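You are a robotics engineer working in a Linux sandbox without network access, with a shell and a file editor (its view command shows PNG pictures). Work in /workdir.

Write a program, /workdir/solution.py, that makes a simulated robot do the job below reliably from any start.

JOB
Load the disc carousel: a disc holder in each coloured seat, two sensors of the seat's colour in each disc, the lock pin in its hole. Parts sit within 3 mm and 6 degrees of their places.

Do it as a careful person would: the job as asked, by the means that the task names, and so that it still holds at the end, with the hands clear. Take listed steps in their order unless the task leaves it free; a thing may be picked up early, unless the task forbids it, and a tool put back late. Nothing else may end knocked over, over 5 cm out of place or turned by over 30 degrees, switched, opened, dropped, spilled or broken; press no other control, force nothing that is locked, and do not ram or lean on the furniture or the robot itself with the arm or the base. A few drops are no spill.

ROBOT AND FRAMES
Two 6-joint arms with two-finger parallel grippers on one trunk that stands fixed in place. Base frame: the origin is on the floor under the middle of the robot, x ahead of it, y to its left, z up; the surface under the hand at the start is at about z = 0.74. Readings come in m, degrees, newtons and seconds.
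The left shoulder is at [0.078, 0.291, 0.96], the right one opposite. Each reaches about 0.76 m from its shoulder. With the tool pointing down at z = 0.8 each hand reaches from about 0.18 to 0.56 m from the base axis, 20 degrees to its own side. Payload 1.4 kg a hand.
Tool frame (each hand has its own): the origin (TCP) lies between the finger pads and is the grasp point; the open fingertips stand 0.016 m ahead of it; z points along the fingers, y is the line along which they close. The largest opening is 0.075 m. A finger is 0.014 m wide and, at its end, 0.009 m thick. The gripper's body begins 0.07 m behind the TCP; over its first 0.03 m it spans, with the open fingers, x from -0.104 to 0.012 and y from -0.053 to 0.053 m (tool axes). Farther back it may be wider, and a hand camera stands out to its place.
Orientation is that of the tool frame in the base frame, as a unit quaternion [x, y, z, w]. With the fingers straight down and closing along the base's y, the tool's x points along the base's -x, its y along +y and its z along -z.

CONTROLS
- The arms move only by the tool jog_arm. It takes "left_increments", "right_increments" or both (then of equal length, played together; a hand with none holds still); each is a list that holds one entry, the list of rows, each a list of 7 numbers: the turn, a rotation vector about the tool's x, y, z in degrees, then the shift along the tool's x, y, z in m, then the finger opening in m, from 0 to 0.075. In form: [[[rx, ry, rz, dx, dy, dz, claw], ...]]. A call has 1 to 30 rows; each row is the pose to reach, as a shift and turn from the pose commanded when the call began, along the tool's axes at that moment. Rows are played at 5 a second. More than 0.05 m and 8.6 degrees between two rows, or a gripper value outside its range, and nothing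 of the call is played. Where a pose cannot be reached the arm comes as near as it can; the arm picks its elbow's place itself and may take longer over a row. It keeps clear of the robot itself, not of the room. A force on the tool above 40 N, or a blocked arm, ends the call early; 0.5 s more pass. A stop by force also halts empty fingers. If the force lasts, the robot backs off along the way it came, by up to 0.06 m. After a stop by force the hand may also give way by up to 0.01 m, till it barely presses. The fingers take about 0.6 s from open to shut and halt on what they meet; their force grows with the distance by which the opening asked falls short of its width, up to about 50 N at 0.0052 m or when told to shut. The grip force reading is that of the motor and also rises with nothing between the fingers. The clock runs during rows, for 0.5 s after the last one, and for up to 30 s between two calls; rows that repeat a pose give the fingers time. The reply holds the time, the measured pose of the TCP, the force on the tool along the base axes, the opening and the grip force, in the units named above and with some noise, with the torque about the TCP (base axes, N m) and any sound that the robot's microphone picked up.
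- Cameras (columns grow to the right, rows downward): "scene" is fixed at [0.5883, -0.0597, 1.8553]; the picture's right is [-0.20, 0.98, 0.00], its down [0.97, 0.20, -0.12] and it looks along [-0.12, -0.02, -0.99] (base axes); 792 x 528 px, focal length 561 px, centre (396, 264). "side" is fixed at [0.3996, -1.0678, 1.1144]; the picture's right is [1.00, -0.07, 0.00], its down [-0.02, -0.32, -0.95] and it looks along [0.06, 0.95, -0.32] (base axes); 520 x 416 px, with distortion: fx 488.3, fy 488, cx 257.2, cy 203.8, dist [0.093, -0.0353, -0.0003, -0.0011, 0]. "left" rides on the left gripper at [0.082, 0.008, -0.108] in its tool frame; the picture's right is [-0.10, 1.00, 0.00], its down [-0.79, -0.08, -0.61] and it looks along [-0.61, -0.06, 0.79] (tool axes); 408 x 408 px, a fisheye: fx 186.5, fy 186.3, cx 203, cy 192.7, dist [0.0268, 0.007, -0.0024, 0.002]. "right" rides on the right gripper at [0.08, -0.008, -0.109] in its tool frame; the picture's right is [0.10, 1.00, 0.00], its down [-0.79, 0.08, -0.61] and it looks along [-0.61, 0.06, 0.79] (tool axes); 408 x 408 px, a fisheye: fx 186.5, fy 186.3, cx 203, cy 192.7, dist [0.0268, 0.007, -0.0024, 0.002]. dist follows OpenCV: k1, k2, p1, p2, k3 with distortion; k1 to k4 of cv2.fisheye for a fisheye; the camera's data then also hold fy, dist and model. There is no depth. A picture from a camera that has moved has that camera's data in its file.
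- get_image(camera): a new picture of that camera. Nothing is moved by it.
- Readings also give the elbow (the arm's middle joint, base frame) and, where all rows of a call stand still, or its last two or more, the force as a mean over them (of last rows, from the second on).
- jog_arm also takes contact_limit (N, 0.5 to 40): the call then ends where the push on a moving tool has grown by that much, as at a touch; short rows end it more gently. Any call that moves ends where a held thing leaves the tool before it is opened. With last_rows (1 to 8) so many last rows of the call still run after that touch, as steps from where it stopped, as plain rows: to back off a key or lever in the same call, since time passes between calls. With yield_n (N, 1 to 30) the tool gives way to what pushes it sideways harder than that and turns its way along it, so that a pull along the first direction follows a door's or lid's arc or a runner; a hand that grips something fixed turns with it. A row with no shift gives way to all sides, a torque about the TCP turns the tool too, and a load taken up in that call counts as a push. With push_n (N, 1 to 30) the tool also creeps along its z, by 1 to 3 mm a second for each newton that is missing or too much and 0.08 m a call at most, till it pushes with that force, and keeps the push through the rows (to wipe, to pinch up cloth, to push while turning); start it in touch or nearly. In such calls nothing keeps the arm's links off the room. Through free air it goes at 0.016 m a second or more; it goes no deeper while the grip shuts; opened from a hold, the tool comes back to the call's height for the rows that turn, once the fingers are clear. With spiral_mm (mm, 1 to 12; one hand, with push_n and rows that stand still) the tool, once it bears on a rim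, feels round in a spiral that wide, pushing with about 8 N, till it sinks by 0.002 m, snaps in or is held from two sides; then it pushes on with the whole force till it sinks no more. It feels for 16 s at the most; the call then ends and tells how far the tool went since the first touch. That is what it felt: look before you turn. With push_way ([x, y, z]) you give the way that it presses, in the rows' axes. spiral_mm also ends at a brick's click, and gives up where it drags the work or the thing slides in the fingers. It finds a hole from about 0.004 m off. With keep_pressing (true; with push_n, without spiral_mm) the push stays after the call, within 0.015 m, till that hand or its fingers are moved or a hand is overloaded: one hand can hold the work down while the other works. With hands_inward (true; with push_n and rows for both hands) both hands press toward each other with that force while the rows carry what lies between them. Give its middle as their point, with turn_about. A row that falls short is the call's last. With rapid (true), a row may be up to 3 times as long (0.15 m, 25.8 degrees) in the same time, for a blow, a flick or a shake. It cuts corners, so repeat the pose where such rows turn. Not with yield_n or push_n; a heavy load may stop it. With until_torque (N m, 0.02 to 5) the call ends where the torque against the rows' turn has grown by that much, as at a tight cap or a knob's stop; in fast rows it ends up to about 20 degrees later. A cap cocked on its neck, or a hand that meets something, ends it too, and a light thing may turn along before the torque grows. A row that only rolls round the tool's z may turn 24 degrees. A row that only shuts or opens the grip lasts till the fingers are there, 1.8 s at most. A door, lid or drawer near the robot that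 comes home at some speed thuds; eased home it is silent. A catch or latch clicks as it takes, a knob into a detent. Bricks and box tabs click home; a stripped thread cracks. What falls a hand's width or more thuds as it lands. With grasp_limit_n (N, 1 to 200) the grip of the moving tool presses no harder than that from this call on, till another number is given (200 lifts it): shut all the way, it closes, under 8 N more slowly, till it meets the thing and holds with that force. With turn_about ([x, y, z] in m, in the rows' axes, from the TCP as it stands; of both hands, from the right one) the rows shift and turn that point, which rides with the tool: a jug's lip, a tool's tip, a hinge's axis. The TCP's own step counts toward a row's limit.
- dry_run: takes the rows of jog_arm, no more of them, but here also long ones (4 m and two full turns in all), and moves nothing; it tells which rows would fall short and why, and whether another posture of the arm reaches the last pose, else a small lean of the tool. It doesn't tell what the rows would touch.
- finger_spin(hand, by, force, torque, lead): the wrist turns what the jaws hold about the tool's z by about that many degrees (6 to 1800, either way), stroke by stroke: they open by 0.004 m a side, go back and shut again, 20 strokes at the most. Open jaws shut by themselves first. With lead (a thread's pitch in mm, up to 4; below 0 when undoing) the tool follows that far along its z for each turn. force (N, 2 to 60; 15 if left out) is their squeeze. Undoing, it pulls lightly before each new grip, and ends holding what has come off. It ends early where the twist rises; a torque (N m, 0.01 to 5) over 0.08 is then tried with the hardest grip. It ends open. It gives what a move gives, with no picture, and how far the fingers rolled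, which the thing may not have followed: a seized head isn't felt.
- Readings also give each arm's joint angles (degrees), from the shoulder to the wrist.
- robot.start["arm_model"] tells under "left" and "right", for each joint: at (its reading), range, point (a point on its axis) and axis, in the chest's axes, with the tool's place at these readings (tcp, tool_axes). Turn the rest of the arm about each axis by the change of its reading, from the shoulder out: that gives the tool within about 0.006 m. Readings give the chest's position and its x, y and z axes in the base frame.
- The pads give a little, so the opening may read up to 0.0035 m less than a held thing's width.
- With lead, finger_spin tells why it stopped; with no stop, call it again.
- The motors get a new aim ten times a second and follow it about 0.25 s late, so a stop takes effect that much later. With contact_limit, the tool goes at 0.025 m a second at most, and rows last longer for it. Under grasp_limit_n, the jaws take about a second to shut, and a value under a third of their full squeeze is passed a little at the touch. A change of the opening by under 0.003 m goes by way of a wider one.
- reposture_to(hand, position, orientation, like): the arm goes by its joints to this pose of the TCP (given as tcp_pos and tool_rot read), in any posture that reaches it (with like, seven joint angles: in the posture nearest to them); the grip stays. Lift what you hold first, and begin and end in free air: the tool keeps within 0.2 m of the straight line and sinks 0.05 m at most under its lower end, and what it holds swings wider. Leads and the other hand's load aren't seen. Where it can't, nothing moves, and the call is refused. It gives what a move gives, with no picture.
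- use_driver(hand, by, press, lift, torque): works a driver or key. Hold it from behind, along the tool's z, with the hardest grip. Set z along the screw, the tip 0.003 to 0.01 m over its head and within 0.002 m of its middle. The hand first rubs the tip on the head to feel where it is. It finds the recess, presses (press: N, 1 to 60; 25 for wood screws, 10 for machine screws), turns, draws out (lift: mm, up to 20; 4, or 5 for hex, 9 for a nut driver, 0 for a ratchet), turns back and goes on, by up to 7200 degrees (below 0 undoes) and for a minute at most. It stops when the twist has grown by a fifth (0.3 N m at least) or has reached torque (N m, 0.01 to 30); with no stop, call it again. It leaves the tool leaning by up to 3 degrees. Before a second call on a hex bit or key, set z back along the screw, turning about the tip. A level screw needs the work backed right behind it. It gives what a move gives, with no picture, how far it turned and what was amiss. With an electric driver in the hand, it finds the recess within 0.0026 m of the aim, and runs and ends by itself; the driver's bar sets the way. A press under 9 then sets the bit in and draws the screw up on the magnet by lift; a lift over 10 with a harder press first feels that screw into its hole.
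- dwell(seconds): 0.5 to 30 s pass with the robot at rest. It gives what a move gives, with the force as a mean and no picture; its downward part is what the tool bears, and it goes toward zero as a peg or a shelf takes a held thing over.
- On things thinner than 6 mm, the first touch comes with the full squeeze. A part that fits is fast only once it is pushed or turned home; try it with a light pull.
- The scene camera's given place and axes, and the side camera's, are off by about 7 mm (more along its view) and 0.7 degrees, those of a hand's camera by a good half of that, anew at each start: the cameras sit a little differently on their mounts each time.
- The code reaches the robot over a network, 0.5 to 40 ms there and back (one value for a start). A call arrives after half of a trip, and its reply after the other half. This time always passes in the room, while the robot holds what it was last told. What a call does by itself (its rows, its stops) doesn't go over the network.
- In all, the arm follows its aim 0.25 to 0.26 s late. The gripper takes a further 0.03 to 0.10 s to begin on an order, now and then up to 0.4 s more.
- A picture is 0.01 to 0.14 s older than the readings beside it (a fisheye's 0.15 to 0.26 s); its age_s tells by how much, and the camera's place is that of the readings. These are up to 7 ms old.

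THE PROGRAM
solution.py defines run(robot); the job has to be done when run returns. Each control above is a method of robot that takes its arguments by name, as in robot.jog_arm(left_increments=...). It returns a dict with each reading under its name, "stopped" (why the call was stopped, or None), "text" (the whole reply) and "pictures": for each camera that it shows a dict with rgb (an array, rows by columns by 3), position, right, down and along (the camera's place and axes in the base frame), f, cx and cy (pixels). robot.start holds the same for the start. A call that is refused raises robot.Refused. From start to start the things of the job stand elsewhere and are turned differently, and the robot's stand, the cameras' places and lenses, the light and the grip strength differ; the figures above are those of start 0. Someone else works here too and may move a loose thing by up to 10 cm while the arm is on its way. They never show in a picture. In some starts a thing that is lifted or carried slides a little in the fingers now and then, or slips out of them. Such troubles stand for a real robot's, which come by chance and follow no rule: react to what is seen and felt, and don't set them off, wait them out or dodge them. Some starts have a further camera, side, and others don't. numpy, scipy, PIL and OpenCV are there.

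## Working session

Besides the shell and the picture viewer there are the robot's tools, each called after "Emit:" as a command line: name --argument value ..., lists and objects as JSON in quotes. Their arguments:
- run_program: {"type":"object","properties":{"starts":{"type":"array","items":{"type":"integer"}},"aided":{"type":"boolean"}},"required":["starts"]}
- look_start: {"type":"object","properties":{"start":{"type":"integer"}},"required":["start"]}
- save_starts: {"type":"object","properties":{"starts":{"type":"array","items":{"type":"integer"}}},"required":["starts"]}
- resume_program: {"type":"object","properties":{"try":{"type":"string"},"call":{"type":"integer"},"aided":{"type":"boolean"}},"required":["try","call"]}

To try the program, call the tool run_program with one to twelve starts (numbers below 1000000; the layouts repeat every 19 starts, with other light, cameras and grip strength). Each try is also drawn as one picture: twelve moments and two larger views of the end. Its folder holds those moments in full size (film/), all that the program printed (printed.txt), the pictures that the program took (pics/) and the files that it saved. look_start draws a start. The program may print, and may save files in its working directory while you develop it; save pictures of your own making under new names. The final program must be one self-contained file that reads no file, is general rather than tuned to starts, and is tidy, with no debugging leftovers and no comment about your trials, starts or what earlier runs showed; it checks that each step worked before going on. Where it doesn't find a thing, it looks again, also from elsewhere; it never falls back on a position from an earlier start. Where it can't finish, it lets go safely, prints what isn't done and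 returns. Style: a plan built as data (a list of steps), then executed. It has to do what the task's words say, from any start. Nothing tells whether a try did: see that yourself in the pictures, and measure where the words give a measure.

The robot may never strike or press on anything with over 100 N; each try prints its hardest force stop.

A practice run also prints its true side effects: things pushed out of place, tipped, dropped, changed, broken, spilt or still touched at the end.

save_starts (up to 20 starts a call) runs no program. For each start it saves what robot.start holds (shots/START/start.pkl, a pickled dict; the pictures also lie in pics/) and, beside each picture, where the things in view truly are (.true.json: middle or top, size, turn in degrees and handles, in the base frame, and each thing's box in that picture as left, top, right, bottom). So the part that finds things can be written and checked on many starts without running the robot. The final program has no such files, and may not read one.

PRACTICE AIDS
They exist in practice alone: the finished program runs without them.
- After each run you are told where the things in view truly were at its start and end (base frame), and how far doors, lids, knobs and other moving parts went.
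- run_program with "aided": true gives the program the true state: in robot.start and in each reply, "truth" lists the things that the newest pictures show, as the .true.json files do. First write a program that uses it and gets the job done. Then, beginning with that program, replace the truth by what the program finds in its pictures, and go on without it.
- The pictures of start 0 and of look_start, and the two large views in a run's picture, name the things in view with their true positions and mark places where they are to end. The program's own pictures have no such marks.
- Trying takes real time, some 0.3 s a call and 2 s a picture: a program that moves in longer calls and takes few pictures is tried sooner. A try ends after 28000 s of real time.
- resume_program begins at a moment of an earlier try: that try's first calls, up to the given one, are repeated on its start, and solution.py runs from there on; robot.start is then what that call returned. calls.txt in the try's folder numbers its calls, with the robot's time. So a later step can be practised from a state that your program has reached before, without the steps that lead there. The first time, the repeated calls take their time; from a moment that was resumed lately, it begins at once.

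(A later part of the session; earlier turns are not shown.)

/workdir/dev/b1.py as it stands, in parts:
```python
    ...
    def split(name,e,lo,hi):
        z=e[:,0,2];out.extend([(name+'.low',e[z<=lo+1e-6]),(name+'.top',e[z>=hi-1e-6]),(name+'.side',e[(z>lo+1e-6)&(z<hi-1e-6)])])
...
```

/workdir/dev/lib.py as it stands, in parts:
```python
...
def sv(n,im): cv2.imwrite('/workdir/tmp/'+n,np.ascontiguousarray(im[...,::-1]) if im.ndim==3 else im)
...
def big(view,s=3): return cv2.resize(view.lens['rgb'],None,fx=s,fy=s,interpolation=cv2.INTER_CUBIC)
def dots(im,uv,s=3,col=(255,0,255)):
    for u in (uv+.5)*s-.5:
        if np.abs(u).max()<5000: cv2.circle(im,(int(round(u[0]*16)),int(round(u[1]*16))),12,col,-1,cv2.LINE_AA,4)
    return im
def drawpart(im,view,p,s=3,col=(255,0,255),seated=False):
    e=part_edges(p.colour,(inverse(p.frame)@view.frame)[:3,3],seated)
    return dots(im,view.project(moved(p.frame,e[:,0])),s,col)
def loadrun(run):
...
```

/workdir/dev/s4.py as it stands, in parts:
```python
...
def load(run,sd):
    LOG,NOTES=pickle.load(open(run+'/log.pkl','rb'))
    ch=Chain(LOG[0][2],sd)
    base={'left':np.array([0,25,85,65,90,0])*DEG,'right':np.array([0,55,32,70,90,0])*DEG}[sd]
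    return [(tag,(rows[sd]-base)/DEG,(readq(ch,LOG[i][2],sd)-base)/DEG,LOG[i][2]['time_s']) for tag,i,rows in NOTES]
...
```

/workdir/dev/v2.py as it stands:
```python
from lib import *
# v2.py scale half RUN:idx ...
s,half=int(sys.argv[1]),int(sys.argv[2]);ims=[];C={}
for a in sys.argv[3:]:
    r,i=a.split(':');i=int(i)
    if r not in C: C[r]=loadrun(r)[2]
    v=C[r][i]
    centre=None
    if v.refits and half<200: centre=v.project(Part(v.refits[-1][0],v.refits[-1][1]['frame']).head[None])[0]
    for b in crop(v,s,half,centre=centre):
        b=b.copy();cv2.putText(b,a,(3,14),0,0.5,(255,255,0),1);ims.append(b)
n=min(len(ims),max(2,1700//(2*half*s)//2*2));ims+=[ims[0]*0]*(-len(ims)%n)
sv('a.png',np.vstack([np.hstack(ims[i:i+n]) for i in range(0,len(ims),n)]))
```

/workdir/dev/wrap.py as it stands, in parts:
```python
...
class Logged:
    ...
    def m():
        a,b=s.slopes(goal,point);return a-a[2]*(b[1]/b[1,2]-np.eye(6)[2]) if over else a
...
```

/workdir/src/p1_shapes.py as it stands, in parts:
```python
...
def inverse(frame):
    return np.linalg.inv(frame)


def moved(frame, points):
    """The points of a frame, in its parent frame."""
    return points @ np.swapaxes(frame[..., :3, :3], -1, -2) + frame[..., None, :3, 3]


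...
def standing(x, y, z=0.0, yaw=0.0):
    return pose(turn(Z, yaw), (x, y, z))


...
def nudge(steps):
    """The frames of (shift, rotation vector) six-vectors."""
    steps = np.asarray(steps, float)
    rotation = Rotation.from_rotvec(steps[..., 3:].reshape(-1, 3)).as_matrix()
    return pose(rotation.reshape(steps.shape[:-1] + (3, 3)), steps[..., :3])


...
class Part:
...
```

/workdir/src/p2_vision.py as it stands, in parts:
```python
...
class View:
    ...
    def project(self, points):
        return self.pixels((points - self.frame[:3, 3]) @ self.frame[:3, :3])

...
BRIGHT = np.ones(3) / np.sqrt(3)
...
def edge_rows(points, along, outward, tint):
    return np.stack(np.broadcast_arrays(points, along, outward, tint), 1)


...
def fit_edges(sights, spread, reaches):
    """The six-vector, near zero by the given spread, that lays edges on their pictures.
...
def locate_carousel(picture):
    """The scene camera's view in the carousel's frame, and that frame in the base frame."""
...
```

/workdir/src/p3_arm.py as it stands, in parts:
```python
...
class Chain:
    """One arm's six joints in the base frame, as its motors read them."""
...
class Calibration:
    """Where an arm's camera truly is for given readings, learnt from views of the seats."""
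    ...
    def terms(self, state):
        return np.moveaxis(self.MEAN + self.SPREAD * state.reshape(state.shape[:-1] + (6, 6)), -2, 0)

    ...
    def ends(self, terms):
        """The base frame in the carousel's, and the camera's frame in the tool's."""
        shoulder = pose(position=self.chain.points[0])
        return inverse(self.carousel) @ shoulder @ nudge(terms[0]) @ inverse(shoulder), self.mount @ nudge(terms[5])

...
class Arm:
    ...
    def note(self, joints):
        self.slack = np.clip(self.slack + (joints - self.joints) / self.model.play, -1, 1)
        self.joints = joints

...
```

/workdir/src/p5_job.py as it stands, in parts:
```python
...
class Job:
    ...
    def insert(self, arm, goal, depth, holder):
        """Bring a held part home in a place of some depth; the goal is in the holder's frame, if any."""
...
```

```bash
cd /workdir; export OMP_NUM_THREADS=1 OPENBLAS_NUM_THREADS=1; rm -f tmp/a.png; cat > dev/v3.py <<'E'
from lib import *
# v3.py scale RUN:idx ... whole pictures
s=float(sys.argv[1]);ims=[];C={}
for a in sys.argv[2:]:
    r,i=a.split(':');i=int(i)
    if r not in C: C[r]=loadrun(r)[2]
    v=C[r][i];im=big(v,s)
    for col,d in v.refits: drawpart(im,v,Part(col,d['frame']),s)
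    cv2.putText(im,a,(3,14),0,0.5,(255,255,0),1);ims.append(im)
n=min(len(ims),int(1650//(408*s)));ims+=[ims[0]*0]*(-len(ims)%n)
sv('a.png',np.vstack([np.hstack(ims[i:i+n]) for i in range(0,len(ims),n)]))
E
sed -n 44,52p runs/029_start34/log.txt | cut -c1-150; python3 - <<'E'
import sys; sys.path.insert(0,'dev')
from lib import *
LOG,NOTES,V=loadrun('029_34')
for i in (0,58,89,93,108,354):
    for j in range(i,-1,-1):
        t=LOG[j][2].get('truth')
        if t: break
    th=t if isinstance(t,list) else t
    print(i,j,[(x['name'][:8],np.round((np.array(x['centre'])-(0.38,-0.12,0.74))*1000).tolist()) for x in th if 'disc' in x['name']])
print(sorted(k for k in V if 90<k<110))
E
python3 dev/v3.py 1.33 029_34:93 029_34:100 029_34:104 029_34:108
```

```text
  89  TAKE right bla[-67.6 167.3 10.8]-50/0.74  tilt 8 w [58.0] pad [0.0 0.0 21.9] skew [0. 0.] cost 4.4 last True
  93   look r True 139 1.0 tip moved [1.6 -1.1 -0.2] q [55, 43, 81, 48, 85, -27]
  93 TROUBLE the part isn't where it was
 100   look l True 378 0.98 tip moved [0.3 0.6 -0.2] q [46, 29, 86, 63, 88, 3]
 104   look l True 401 1.0 tip moved [-0.2 0.6 -0.3] q [53, 28, 87, 62, 89, 44]
 108   look l True 325 0.98 tip moved [1.2 0.8 -0.2] q [39, 27, 88, 62, 89, -38]
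 108  RECOGNISE disc holder in the purple seat False [-1.5 1.6 -2.8][5.5 1.8 -0.1] 80 191
 108  HUNT [-67.0 165.8 83.4] ['black'] found ['bla[3.9 -7.9 41.0]-17/0.83']
 110  TAKE right bla[3.9 -7.9 41.0]-17/0.83 ROUGH tilt -3 w [58.0] pad [-5.9 13.8 22.6] skew [0. 0.] cost 25.1 last False
0 0 [('disc hol', [-69.0, 167.0, 10.0]), ('disc hol', [189.0, 280.0, 10.0]), ('disc hol', [49.0, 221.0, 10.0]), ('disc hol', [16.0, 387.0, 10.0]), ('disc hol', [150.0, 81.0, 10.0])]
58 58 [('disc hol', [-69.0, 167.0, 10.0]), ('disc hol', [189.0, 280.0, 10.0]), ('disc hol', [49.0, 221.0, 10.0]), ('disc hol', [16.0, 387.0, 10.0]), ('disc hol', [150.0, 81.0, 10.0])]
89 89 [('disc hol', [-69.0, 167.0, 10.0]), ('disc hol', [189.0, 280.0, 10.0]), ('disc hol', [49.0, 221.0, 10.0]), ('disc hol', [16.0, 387.0, 10.0]), ('disc hol', [150.0, 81.0, 10.0])]
93 93 [('disc hol', [27.0, 143.0, 10.0]), ('disc hol', [189.0, 280.0, 10.0]), ('disc hol', [49.0, 221.0, 10.0]), ('disc hol', [16.0, 387.0, 10.0]), ('disc hol', [150.0, 81.0, 10.0])]
108 108 [('disc hol', [27.0, 143.0, 10.0]), ('disc hol', [189.0, 280.0, 10.0]), ('disc hol', [49.0, 221.0, 10.0]), ('disc hol', [16.0, 387.0, 10.0]), ('disc hol', [150.0, 81.0, 10.0])]
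354 354 [('disc hol', [27.0, 143.0, 10.0]), ('disc hol', [-73.0, 54.0, 56.0]), ('disc hol', [91.0, 0.0, 56.0]), ('disc hol', [27.0, 87.0, 56.0]), ('disc hol', [-73.0, -53.0, 56.0])]
[93, 100, 104, 108]
```

View /workdir/tmp/a.png

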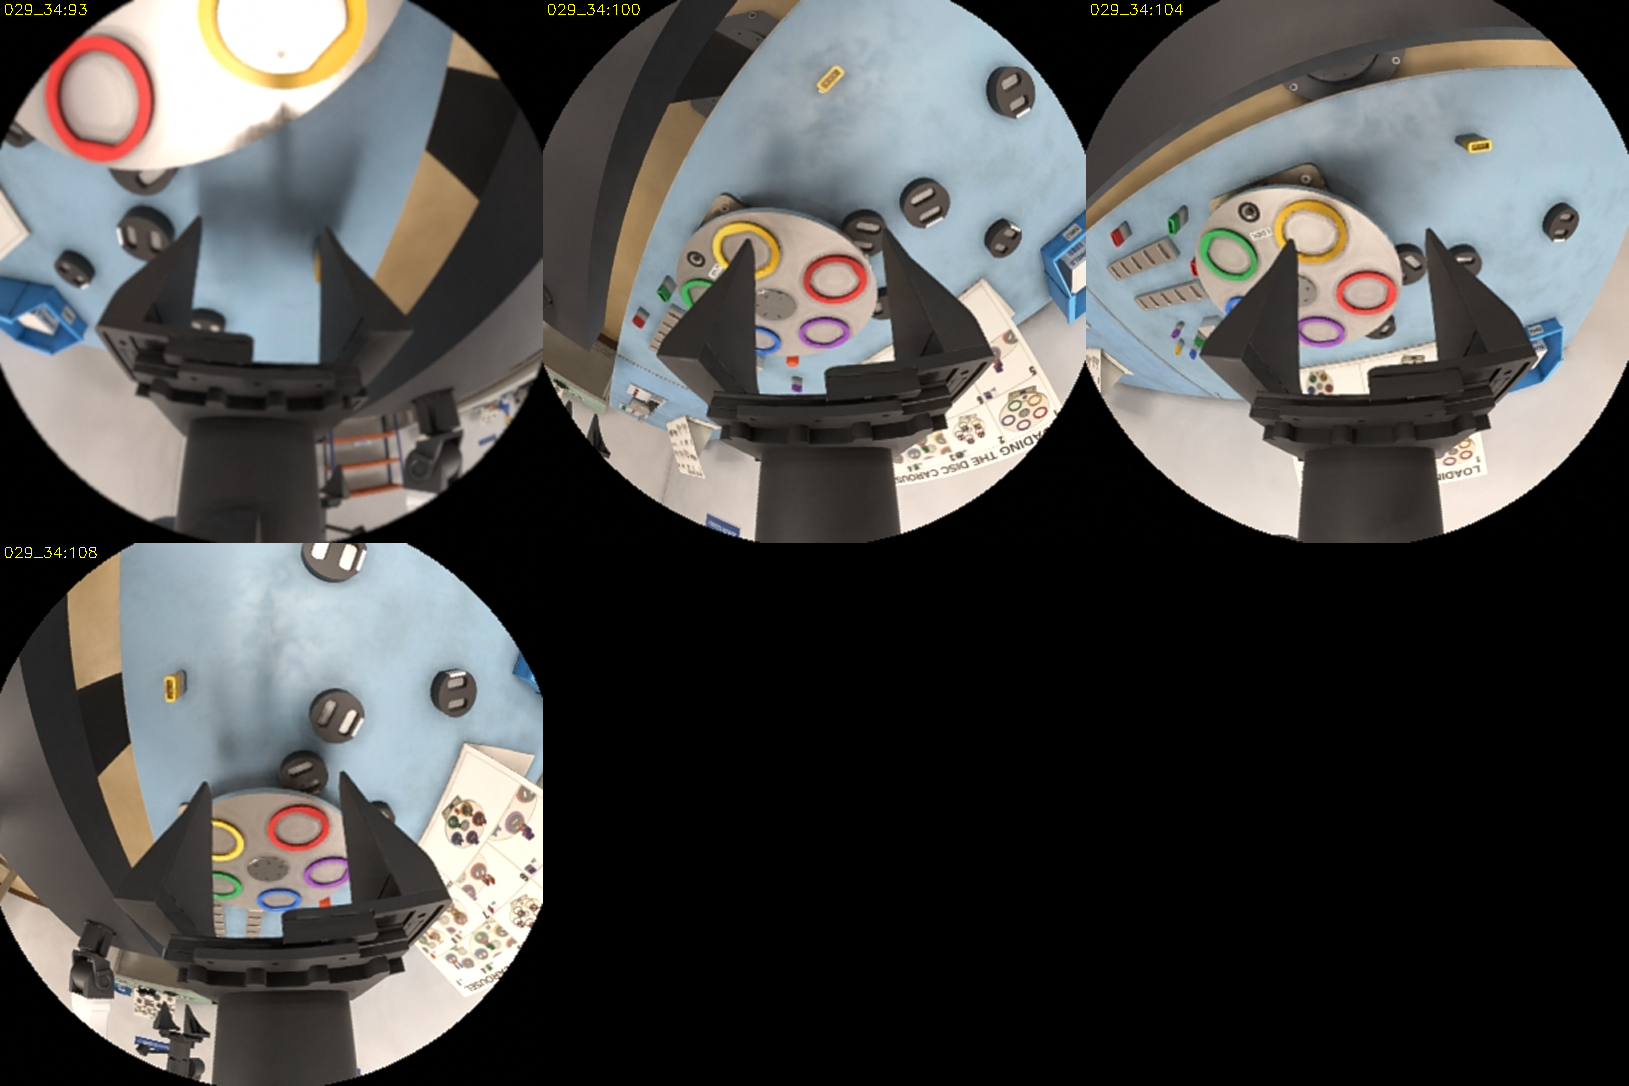

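```bash
cd /workdir; grep -n -E "TAKE|TROUBLE|HUNT|GAVE|DOWN|TEXT" runs/029_start31/log.txt | cut -c1-190 | sed -n 1,60p; cat dev/replay.py
```

```text
13:  58  TAKE right pur[151.9 -44.7 29.0]139/0.84 ROUGH tilt 41 w [24.0] pad [-4.3 -2.5 35.3] skew [0. 0.] cost -85.6 last False
27:  73  DOWN pur[60.0 -300.0 29.0]75/0.00 tilt 41
42:  90  TAKE left bla[140.2 341.3 10.8]70/0.70  tilt 37 w [58.0] pad [0.0 0.0 20.3] skew [0. 0.] cost 6.5 last True
45:  94 TROUBLE the part isn't where it was
50: 106  HUNT [135.3 337.5 78.2] ['black'] found ['bla[141.4 347.4 10.8]70/0.93']
51: 106  TAKE left bla[-108.8 183.7 10.8]-62/0.76  tilt 37 w [58.0] pad [0.0 0.0 20.3] skew [0. 0.] cost 6.5 last True
84: 143  TAKE left bla[-49.4 308.3 10.8]153/0.88  tilt 0 w [58.0] pad [0.0 0.0 18.0] skew [0. 0.] cost 3.9 last True
116: 171  TAKE left bla[37.6 205.2 10.8]-16/0.92  tilt 0 w [54.3] pad [-1.9 0.0 18.0] skew [0. 0.] cost 3.8 last True
118: 176 TROUBLE the part isn't where it was
119: 176  TAKE left bla[34.2 283.0 10.8]-15/0.91  tilt 0 w [54.3] pad [-1.9 0.0 18.0] skew [0. 0.] cost 3.8 last True
132: 189 TEXT {'stopped': 'stopped in row 4 (left hand): the held thing left the tool; the commanded pose is now the measured one', 'stopped in row 4 (left hand)': 'the held thing left the t
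133: 190 TROUBLE the left arm was stopped: stopped in row 4 (left hand): the held thing left the tool; the commanded pose is now the measured one
138: 202  HUNT [30.4 284.0 59.7] ['black'] found ['bla[34.6 279.2 10.8]-16/0.78']
139: 202  TAKE left bla[34.6 279.2 10.8]-16/0.78  tilt 0 w [54.3] pad [-1.9 0.0 18.0] skew [0. 0.] cost 3.8 last True
171: 231  TAKE left bla[141.4 347.4 10.8]70/0.93  tilt 28 w [54.3] pad [-1.9 0.0 20.2] skew [0. 0.] cost 6.9 last False
185: 244  DOWN bla[-90.0 210.0 10.8]150/0.00 tilt 28
199: 259  TAKE left bla[-89.4 209.8 10.9]150/0.00  tilt 0 w [58.0] pad [0.0 0.0 18.0] skew [0. 0.] cost 3.8 last True
231: 287  TAKE left bla[129.0 131.4 10.8]-178/0.90 ROUGH tilt -24 w [57.0] pad [1.6 -7.9 20.0] skew [0. 0.] cost 10.1 last False
245: 301  DOWN bla[-120.0 135.0 10.8]165/0.00 tilt -24
259: 320  TAKE right bla[-120.8 135.6 10.7]165/0.00  tilt 0 w [58.0] pad [0.0 0.0 18.0] skew [0. 0.] cost 4.0 last True
272: 334 TEXT {'stopped': 'stopped in row 4 (right hand): the held thing left the tool; the commanded pose is now the measured one', 'stopped in row 4 (right hand)': 'the held thing left the
273: 335 TROUBLE the right arm was stopped: stopped in row 4 (right hand): the held thing left the tool; the commanded pose is now the measured one
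278: 350  HUNT [-120.0 134.4 65.4] ['black'] found ['bla[0.5 0.0 48.5]-17/0.87']
279: 352  TAKE right bla[0.5 0.0 48.5]-17/0.87 ROUGH tilt 1 w [58.0] pad [-4.0 6.9 22.6] skew [0. 0.] cost 13.6 last False
282: 356 TROUBLE the part isn't where it was
286: 368  HUNT [-3.4 6.4 120.5] ['black'] found ['bla[-125.1 130.6 10.8]163/0.82']
287: 368  TAKE right bla[-125.1 130.6 10.8]163/0.82  tilt 0 w [58.0] pad [0.0 0.0 18.0] skew [0. 0.] cost 3.9 last True
333: 407  TAKE right gre[-137.8 -327.1 29.0]-1/0.74  tilt 0 w [25.1] pad [0.0 0.0 32.0] skew [0. 0.] cost 1.0 last True
367: 436  TAKE right gre[85.2 -372.5 29.0]65/0.88  tilt 16 w [25.1] pad [0.0 0.0 33.6] skew [0. 0.] cost 2.7 last True
401: 470  TAKE right blu[-114.2 -447.6 29.0]132/0.94  tilt 16 w [10.6] pad [0.0 0.0 27.6] skew [0. 0.] cost 1.0 last True
435: 501  TAKE right blu[124.4 -320.4 29.0]99/0.86  tilt 22 w [10.6] pad [0.0 0.0 27.9] skew [0. 0.] cost 4.2 last False
449: 513  DOWN blu[-120.0 150.0 29.0]165/0.00 tilt 22
450: 514 TEXT {'stopped': 'stopped in row 30 (right hand): the held thing left the tool; the commanded pose is now the measured one', 'heard': 'thud', 'stopped in row 30 (right hand)': 'the 
451: 515 TROUBLE the right arm was stopped: stopped in row 30 (right hand): the held thing left the tool; the commanded pose is now the measured one
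455: 530  HUNT [-122.7 151.1 112.8] ['blue'] found ['blu[-105.4 231.6 29.0]-19/0.63']
456: 530  TAKE left blu[-105.4 231.6 29.0]-19/0.63  tilt 0 w [10.6] pad [0.0 0.0 26.0] skew [0. 0.] cost 5.5 last False
467: 540 TROUBLE the part isn't where it was
471: 552  HUNT [-105.7 230.0 35.5] ['blue'] found ['blu[-100.4 236.4 29.0]165/0.63']
472: 552  TAKE left blu[-100.4 236.4 29.0]165/0.63  tilt 41 w [25.1] pad [0.0 0.0 34.3] skew [0. 0.] cost 5.6 last True
475: 556 TROUBLE the part isn't where it was
480: 568  HUNT [-106.8 237.0 91.7] ['blue'] found ['blu[-101.3 241.6 29.0]161/0.57']
481: 568  TAKE left blu[-101.3 241.6 29.0]161/0.57  tilt 41 w [25.1] pad [0.0 0.0 34.3] skew [0. 0.] cost 5.7 last True
484: 572 TROUBLE the part isn't where it was
489: 584  HUNT [-108.3 243.9 91.8] ['blue'] found ['blu[-105.3 231.8 29.0]163/0.58']
490: 584  TAKE left blu[-105.3 231.8 29.0]163/0.58  tilt 41 w [25.1] pad [0.0 0.0 34.3] skew [0. 0.] cost 5.7 last True
493: 588 TROUBLE the part isn't where it was
498: 600  HUNT [-112.1 233.2 91.0] ['blue'] found ['blu[-104.8 231.9 29.0]165/0.59']
499: 600  TAKE left blu[-104.8 231.9 29.0]165/0.59  tilt 41 w [25.1] pad [0.0 0.0 34.3] skew [0. 0.] cost 5.6 last True
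502: 604 TROUBLE the part isn't where it was
507: 616  HUNT [-111.6 233.7 91.8] ['blue'] found ['blu[-101.5 241.5 29.0]-18/0.59']
508: 616  TAKE left blu[-101.5 241.5 29.0]-18/0.59  tilt 41 w [25.1] pad [0.0 0.0 34.3] skew [0. 0.] cost 5.6 last True
511: 620 TROUBLE the part isn't where it was
516: 632  HUNT [-108.6 243.0 90.2] ['blue'] found ['blu[-101.2 241.1 29.0]162/0.60']
517: 632  TAKE left blu[-101.2 241.1 29.0]162/0.60  tilt 41 w [25.1] pad [0.0 0.0 34.3] skew [0. 0.] cost 5.6 last True
520: 636 TROUBLE the part isn't where it was
525: 648  HUNT [-107.5 243.2 91.8] ['blue'] found ['blu[-100.7 240.9 29.0]-23/0.60']
526: 648  TAKE left blu[-100.7 240.9 29.0]-23/0.60  tilt 41 w [25.1] pad [0.0 0.0 34.3] skew [0. 0.] cost 5.7 last True
529: 652 TROUBLE the part isn't where it was
534: 664  HUNT [-106.8 243.5 90.6] ['blue'] found ['blu[-105.1 231.7 29.0]165/0.59']
535: 664  TAKE left blu[-105.1 231.7 29.0]165/0.59  tilt 41 w [25.1] pad [0.0 0.0 34.3] skew [0. 0.] cost 5.7 last True
from a1 import *
import types
def state(run,idx):
    LOG,NOTES,V=loadrun(run);C=[d for k,i,s,d in NOTES if k=='take'][0]['carousel']
    robot=types.SimpleNamespace(start=LOG[0][2]);job=Job(robot)
    for a in job.arms:
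        a.model.carousel=C;v=V[max(i for i in V if i<=idx and V[i].side==a.side)]
        a.model.state=v.note['state'];a.mount=v.note['mount'];a.joints=v.note['q']
    pics=[dict(l[2]['pictures']['scene']) for l in LOG[1:] if l[0]=='get_image' and l[1]['camera']=='scene']
    for p in pics: p['rgb']=cv2.imdecode(p['rgb'],1)
    view,_=locate_carousel(pics[0]);job.scene_frame=view.frame;job.planner=Planner(job.arms,find_backdrop(view))
    return job,LOG,NOTES,V
```

```bash
cd /workdir; for d in runs/02[0-9]_start* runs/01[5-9]_start*; do [ -f $d/log.txt ] && echo "$d takes $(grep -c ' TAKE' $d/log.txt) slips $(grep -c "TEXT.*left the tool" $d/log.txt) thud $(grep -c "thud" $d/log.txt)"; done; grep -h -B3 "TEXT.*left the tool" runs/02[0-9]_start*/log.txt | cut -c1-130
```

```text
runs/022_start10 takes 0 slips 0 thud 0
runs/023_start12 takes 21 slips 0 thud 0
runs/023_start15 takes 25 slips 0 thud 0
runs/023_start16 takes 38 slips 0 thud 0
runs/023_start17 takes 21 slips 0 thud 0
runs/023_start18 takes 19 slips 0 thud 0
runs/023_start23 takes 17 slips 0 thud 0
runs/023_start24 takes 18 slips 0 thud 0
runs/023_start29 takes 18 slips 0 thud 0
runs/024_start0 takes 0 slips 0 thud 0
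runs/024_start12 takes 0 slips 0 thud 0
runs/024_start2 takes 0 slips 0 thud 0
runs/025_start12 takes 0 slips 0 thud 0
runs/025_start2 takes 0 slips 0 thud 0
runs/026_start0 takes 0 slips 0 thud 0
runs/026_start12 takes 0 slips 0 thud 0
runs/028_start16 takes 0 slips 0 thud 0
runs/028_start23 takes 0 slips 0 thud 0
runs/029_start25 takes 41 slips 0 thud 0
runs/029_start26 takes 22 slips 0 thud 0
runs/029_start27 takes 42 slips 0 thud 0
runs/029_start28 takes 22 slips 0 thud 0
runs/029_start30 takes 19 slips 0 thud 0
runs/029_start31 takes 36 slips 3 thud 1
runs/029_start34 takes 20 slips 1 thud 0
runs/029_start35 takes 29 slips 0 thud 0
runs/029_start36 takes 19 slips 0 thud 0
runs/029_start37 takes 47 slips 0 thud 0
runs/029_start42 takes 40 slips 0 thud 0
runs/029_start48 takes 19 slips 0 thud 0
runs/015_start11 takes 17 slips 0 thud 0
runs/015_start7 takes 16 slips 0 thud 0
runs/015_start8 takes 20 slips 1 thud 0
runs/015_start9 takes 23 slips 0 thud 0
runs/017_start11 takes 20 slips 0 thud 0
runs/017_start7 takes 17 slips 0 thud 0
runs/017_start8 takes 19 slips 0 thud 0
runs/017_start9 takes 28 slips 1 thud 1
runs/018_start10 takes 23 slips 0 thud 0
runs/018_start13 takes 21 slips 0 thud 0
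runs/018_start14 takes 18 slips 1 thud 0
runs/018_start9 takes 42 slips 0 thud 0
runs/019_start13 takes 0 slips 0 thud 0
 187     refit black 127/127 [-0.3 0.7 0.1][0.0 0.0 0.2] at [34.0 283.4 0.2] -14.9
 188   grip [0.0 53.4] 54.1
 188   held off [0.0 -0.1 1.1][-0.0 0.0 0.1]
 189 TEXT {'stopped': 'stopped in row 4 (left hand): the held thing left the tool; the commanded pose is now the measured one', 's
--
 332     refit black 109/118 [0.0 0.2 -0.0][0.0 0.0 0.4] at [-121.3 135.8 0.0] 165.0
 333   grip [0.0 56.6] 53.7
 333   held off [1.2 -0.3 -0.5][0.0 0.1 0.5]
 334 TEXT {'stopped': 'stopped in row 4 (right hand): the held thing left the tool; the commanded pose is now the measured one', '
--
 512   held off [0.0 1.1 -1.3][0.0 -0.0 -0.0]
 513   line z [73.6] miss [-2.4 0.6 -4.5] F [-0.3, -0.7, -1.5]
 513  DOWN blu[-120.0 150.0 29.0]165/0.00 tilt 22
 514 TEXT {'stopped': 'stopped in row 30 (right hand): the held thing left the tool; the commanded pose is now the measured one', 
--
 180   held off [-0.1 0.1 -1.3][0.0 0.3 -0.6]
 181   line z [68.5] miss [-0.4 -2.2 -2.4] F [5.2, 6.6, -1.9]
 181  PUT [92.0 0.0 46.0]
 182 TEXT {'stopped': 'stopped in row 1 (right hand): the held thing left the tool; the commanded pose is now the measured one', '
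```

```bash
cd /workdir; export OMP_NUM_THREADS=1 OPENBLAS_NUM_THREADS=1; rm -f tmp/a.png; python3 dev/v2.py 4 50 029_31:534 029_31:537 029_31:540 029_31:556 029_31:572  029_31:588
```

```text
(no output)
```

View /workdir/tmp/a.png

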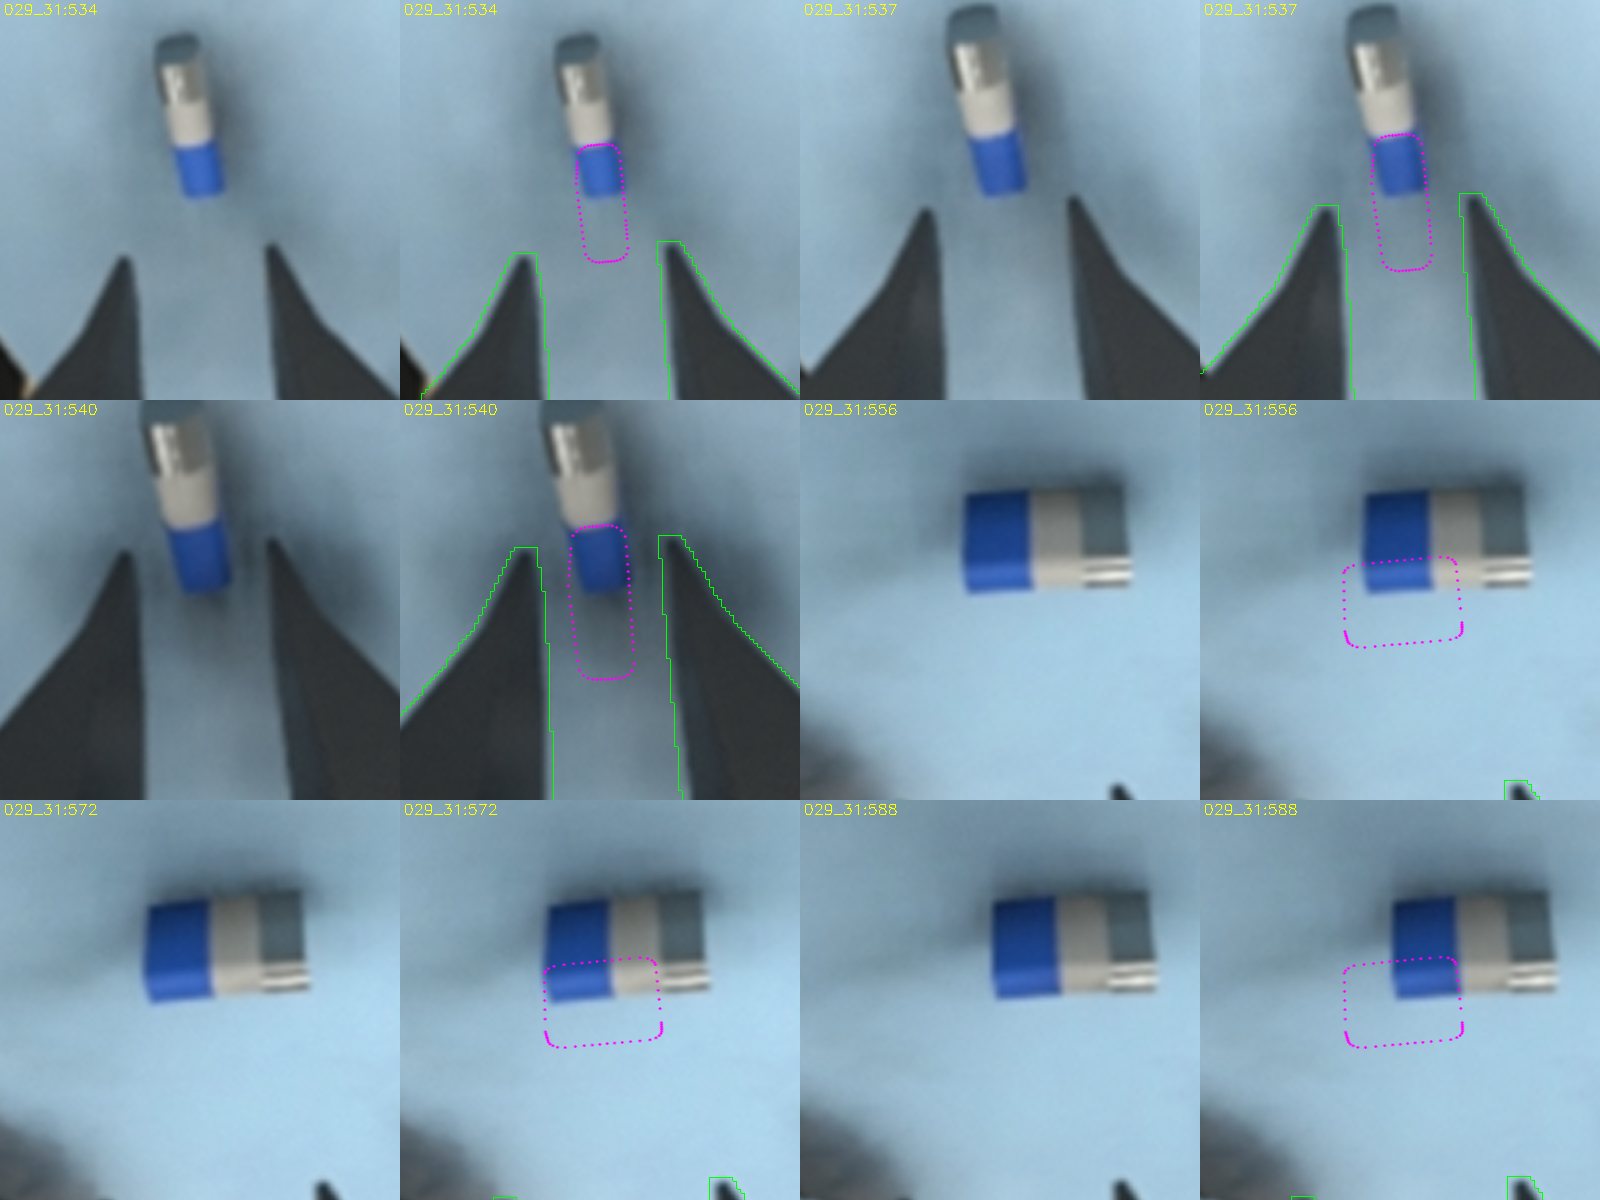

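```bash
cd /workdir; export OMP_NUM_THREADS=1 OPENBLAS_NUM_THREADS=1; cat > dev/t15.py <<'E'
from lib import *
import os
for r in sorted(glob.glob('/workdir/runs/0[12][0-9]_*')):
    if not os.path.exists(r+'/log.pkl'): continue
    try: LOG,NOTES=pickle.load(open(r+'/log.pkl','rb'))
    except Exception as e: continue
    tk=[d for k,_,_,d in NOTES if k=='take' and 'carousel' in d]
    if not tk or 'truth' not in LOG[0][2]: continue
    car=tk[0]['carousel']
    c=np.array([round((car[0,3]-0.33)/0.05)*0.05+0.33,round((car[1,3]+0.17)/0.05)*0.05-0.17,0.74])
    if '42' in r[-2:]: c[0]=0.38
    prev=None
    for i,l in enumerate(LOG):
        t=l[2].get('truth')
        if not t: continue
        cur=[(x['name'],np.array(x['centre'])-c,x) for x in t]
        if prev:
            for n,p,x in cur:
                olds=[q for m,q,_ in prev if m==n]
                d=min([np.linalg.norm(q-p) for q in olds],default=0)
                w=min(l[2].get('left_width',0),1),min(l[2].get('right_width',0),1)
                tips=[np.linalg.norm(np.array(l[2][s+'_tcp_pos'])-c-p) for s in('left','right') if s+'_tcp_pos' in l[2]]
                if 0.015<d<0.12 and tips and min(tips)>0.045 and abs(p[2]-x['size'][2]/2)<0.002 and len(olds)==sum(m==n for m,_,_ in cur):
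                    oth=min(np.linalg.norm((q-p)[:2]) for m,q,_ in cur if q is not p)
                    print(r[-11:],i,n,(p*1000).round(),'moved',round(d*1000),'plate gap',round((np.linalg.norm(p[:2])-0.1365)*1000),'nearest',round(oth*1000))
        prev=cur
LOG,NOTES=pickle.load(open('/workdir/runs/029_start31/log.pkl','rb'))
print([x for x in LOG[534][2]['truth'] if 'blue' in x['name']])
E
python3 dev/t15.py; grep -h -B12 "TEXT.*left the tool" runs/01[5-9]_start*/log.txt | grep -E "TEXT|grip|PUT|DOWN" | cut -c1-110
```

```text
 127   grip [0.0 53.4] 49.8
 130 TEXT {'stopped': 'stopped in row 4 (left hand): the held thing left the tool; the commanded pose is now t
 463   grip [0.0 24.1] 55.4
 464  PUT [79.6 -0.7 57.0]
 466 TEXT {'stopped': 'stopped (right hand): the held thing left the tool; the commanded pose is now the measu
 138   grip [0.0 53.4] 54.0
 139 TEXT {'stopped': 'stopped in row 4 (left hand): the held thing left the tool; the commanded pose is now tTraceback (most recent call last):
  File "/workdir/dev/t15.py", line 7, in <module>
    tk=[d for k,_,_,d in NOTES if k=='take' and 'carousel' in d]
              ^^^^^^^
ValueError: not enough values to unpack (expected 4, got 3)
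```

```bash
cd /workdir; export OMP_NUM_THREADS=1 OPENBLAS_NUM_THREADS=1; sed -i "s/0\[12\]\[0-9\]_\*/0[12][3-9]_*/; s/    tk=\[d for k,_,_,d in NOTES if k=='take' and 'carousel' in d\]/    tk=[n[3] for n in NOTES if n[0]=='take' and len(n)==4 and 'carousel' in n[3]]/" dev/t15.py; python3 dev/t15.py
```

```text
029_start25 155 disc holder [ 36. 248.  10.] moved 20 plate gap 114 nearest 148
029_start25 156 disc holder [ 51. 282.  10.] moved 37 plate gap 150 nearest 167
029_start26 307 disc holder [165.  15.  10.] moved 23 plate gap 29 nearest 76
029_start26 308 disc holder [179. -49.  10.] moved 66 plate gap 49 nearest 78
029_start31 173 disc holder [ 34. 251.  10.] moved 46 plate gap 117 nearest 141
029_start31 174 disc holder [ 33. 283.  10.] moved 32 plate gap 148 nearest 124
029_start34 90 disc holder [-17. 154.  10.] moved 54 plate gap 18 nearest 94
029_start34 91 disc holder [ 27. 143.  10.] moved 45 plate gap 9 nearest 81
029_start35 202 disc holder [-137.  105.   10.] moved 30 plate gap 36 nearest 82
[{'name': 'blue-top sensor', 'centre': [0.38, 0.228, 0.754], 'size': [0.028, 0.011, 0.036], 'yaw': 76.0, 'tilt': 93, 'foot_top_z': [0.739, 0.768]}, {'name': 'blue-top sensor', 'centre': [0.505, -0.095, 0.815], 'size': [0.028, 0.011, 0.036], 'yaw': -162.0, 'tilt': 0, 'foot_top_z': [0.797, 0.833]}]
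```

```bash
cd /workdir; export OMP_NUM_THREADS=1 OPENBLAS_NUM_THREADS=1; cat > dev/t16.py <<'E'
from lib import *
ims=[]
for r in sys.argv[1:]:
    LOG,NOTES,V=loadrun(r)
    car=[d['carousel'] for k,_,_,d in NOTES if k=='take'][0]
    fitted=[np.array(x['centre']) for x in LOG[-1][2].get('truth',[]) if 'disc' in x['name'] and x['centre'][2]>0.79]
    c=np.array([round((car[0,3]-0.33)/0.05)*0.05+0.33,round((car[1,3]+0.17)/0.05)*0.05-0.17,0.74])
    if r.endswith('42'): c[0]=0.38
    base=inverse(standing(*c))
    for side in ('left','right'):
        vs=[v for v in V.values() if v.side==side and v.note['located'] and v.frame[0,3]+c[0]<0.16 and abs(v.frame[1,3]+c[1])<0.42]
        vs=vs[::max(1,len(vs)//25)]
        if len(vs)<3: continue
        def edges(eye):
            y=eye[1]+np.linspace(-0.06,0.06,30);y=y[np.abs(y)<0.41]
            return edge_rows(np.c_[0*y+0.165,y,0*y+0.855],Y,X,-BRIGHT)
        sights=[(v,v.hidden,lambda s,v=v:inverse(v.frame)@base@nudge(s),edges) for v in vs]
        f=fit_edges(sights,np.array([.02,0,.02,0,0,0]),(30,20,12,6,3,2))
        ch=Chain(LOG[0][2],side);m=Calibration(ch,np.eye(4),car);b=m.ends(m.terms(vs[-1].note['state']))[0]
        print(r,side,len(vs),'edge',(np.array([0.165,0.855])+f.steps[[0,2]]).round(4),f.matched,f.seen,'shoulder err',((moved(b,ch.points[:1])-moved(base,ch.points[:1]))[0]*1000).round(1),'car',np.mean(fitted,0).round(3) if len(fitted)==5 else c, 'sh',ch.points[0])
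E
python3 dev/t16.py 029_42 029_37 029_27 029_25 029_35 029_26 029_48
```

```text
029_42 right 5 edge [0.1605 0.8675] 133 133 shoulder err [ 0.   1.  -2.6] car [ 0.379 -0.17   0.796] sh [ 0.06   -0.3     0.9192]
029_37 right 28 edge [0.1639 0.8571] 439 561 shoulder err [ 3.5  1.  -2.4] car [ 0.379 -0.12   0.796] sh [ 0.0599 -0.3002  0.9191]
029_27 right 44 edge [0.1629 0.8581] 1086 1286 shoulder err [-8.4  2.  -1. ] car [ 0.379 -0.07   0.796] sh [ 0.06   -0.3001  0.9191]
029_25 right 48 edge [0.1619 0.8595] 555 718 shoulder err [-13.2  -1.9  -0.3] car [ 0.38  -0.07   0.796] sh [ 0.0602 -0.2999  0.9191]
029_35 right 18 edge [0.163  0.8585] 387 476 shoulder err [13.2 -0.5 -2.7] car [ 0.33 -0.12  0.74] sh [ 0.0601 -0.3001  0.9192]
029_26 right 5 edge [0.1631 0.858 ] 133 138 shoulder err [-5.3 -0.7 -0.4] car [ 0.379 -0.17   0.796] sh [ 0.0599 -0.2999  0.9194]
```

```bash
cd /workdir; export OMP_NUM_THREADS=1 OPENBLAS_NUM_THREADS=1; rm -f tmp/a.png; cat > dev/t17.py <<'E'
from lib import *
ims=[]
for r in sys.argv[1:]:
    LOG,NOTES=pickle.load(open('/workdir/runs/029_start%s/log.pkl'%r,'rb'))
    pics=[dict(l[2]['pictures']['scene']) for l in LOG[1:] if l[0]=='get_image' and l[1]['camera']=='scene']
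    p=pics[0];p['rgb']=cv2.imdecode(p['rgb'],1)
    v,car=locate_carousel(p)
    c=np.array([round((car[0,3]-0.33)/0.05)*0.05+0.33,round((car[1,3]+0.17)/0.05)*0.05-0.17,0.74])
    if r=='42': c[0]=0.38
    im=p['rgb'].copy()
    y=np.linspace(-.435,.435,15)
    for z in (0.859,): dots(im,v.project(np.c_[0*y+.163,y,0*y+z]-c),1)
    print(r,np.round(p['position'],2))
    ims.append(im)
sv('a.png',np.vstack([np.hstack(ims[i:i+2]) for i in range(0,len(ims),2)]))
E
python3 dev/t17.py 42 35 28 25
```

```text
42 [ 0.72 -0.05  1.81]
35 [ 0.26 -0.09  1.91]
28 [0.26 0.21 1.88]
25 [0.09 0.13 1.85]
```

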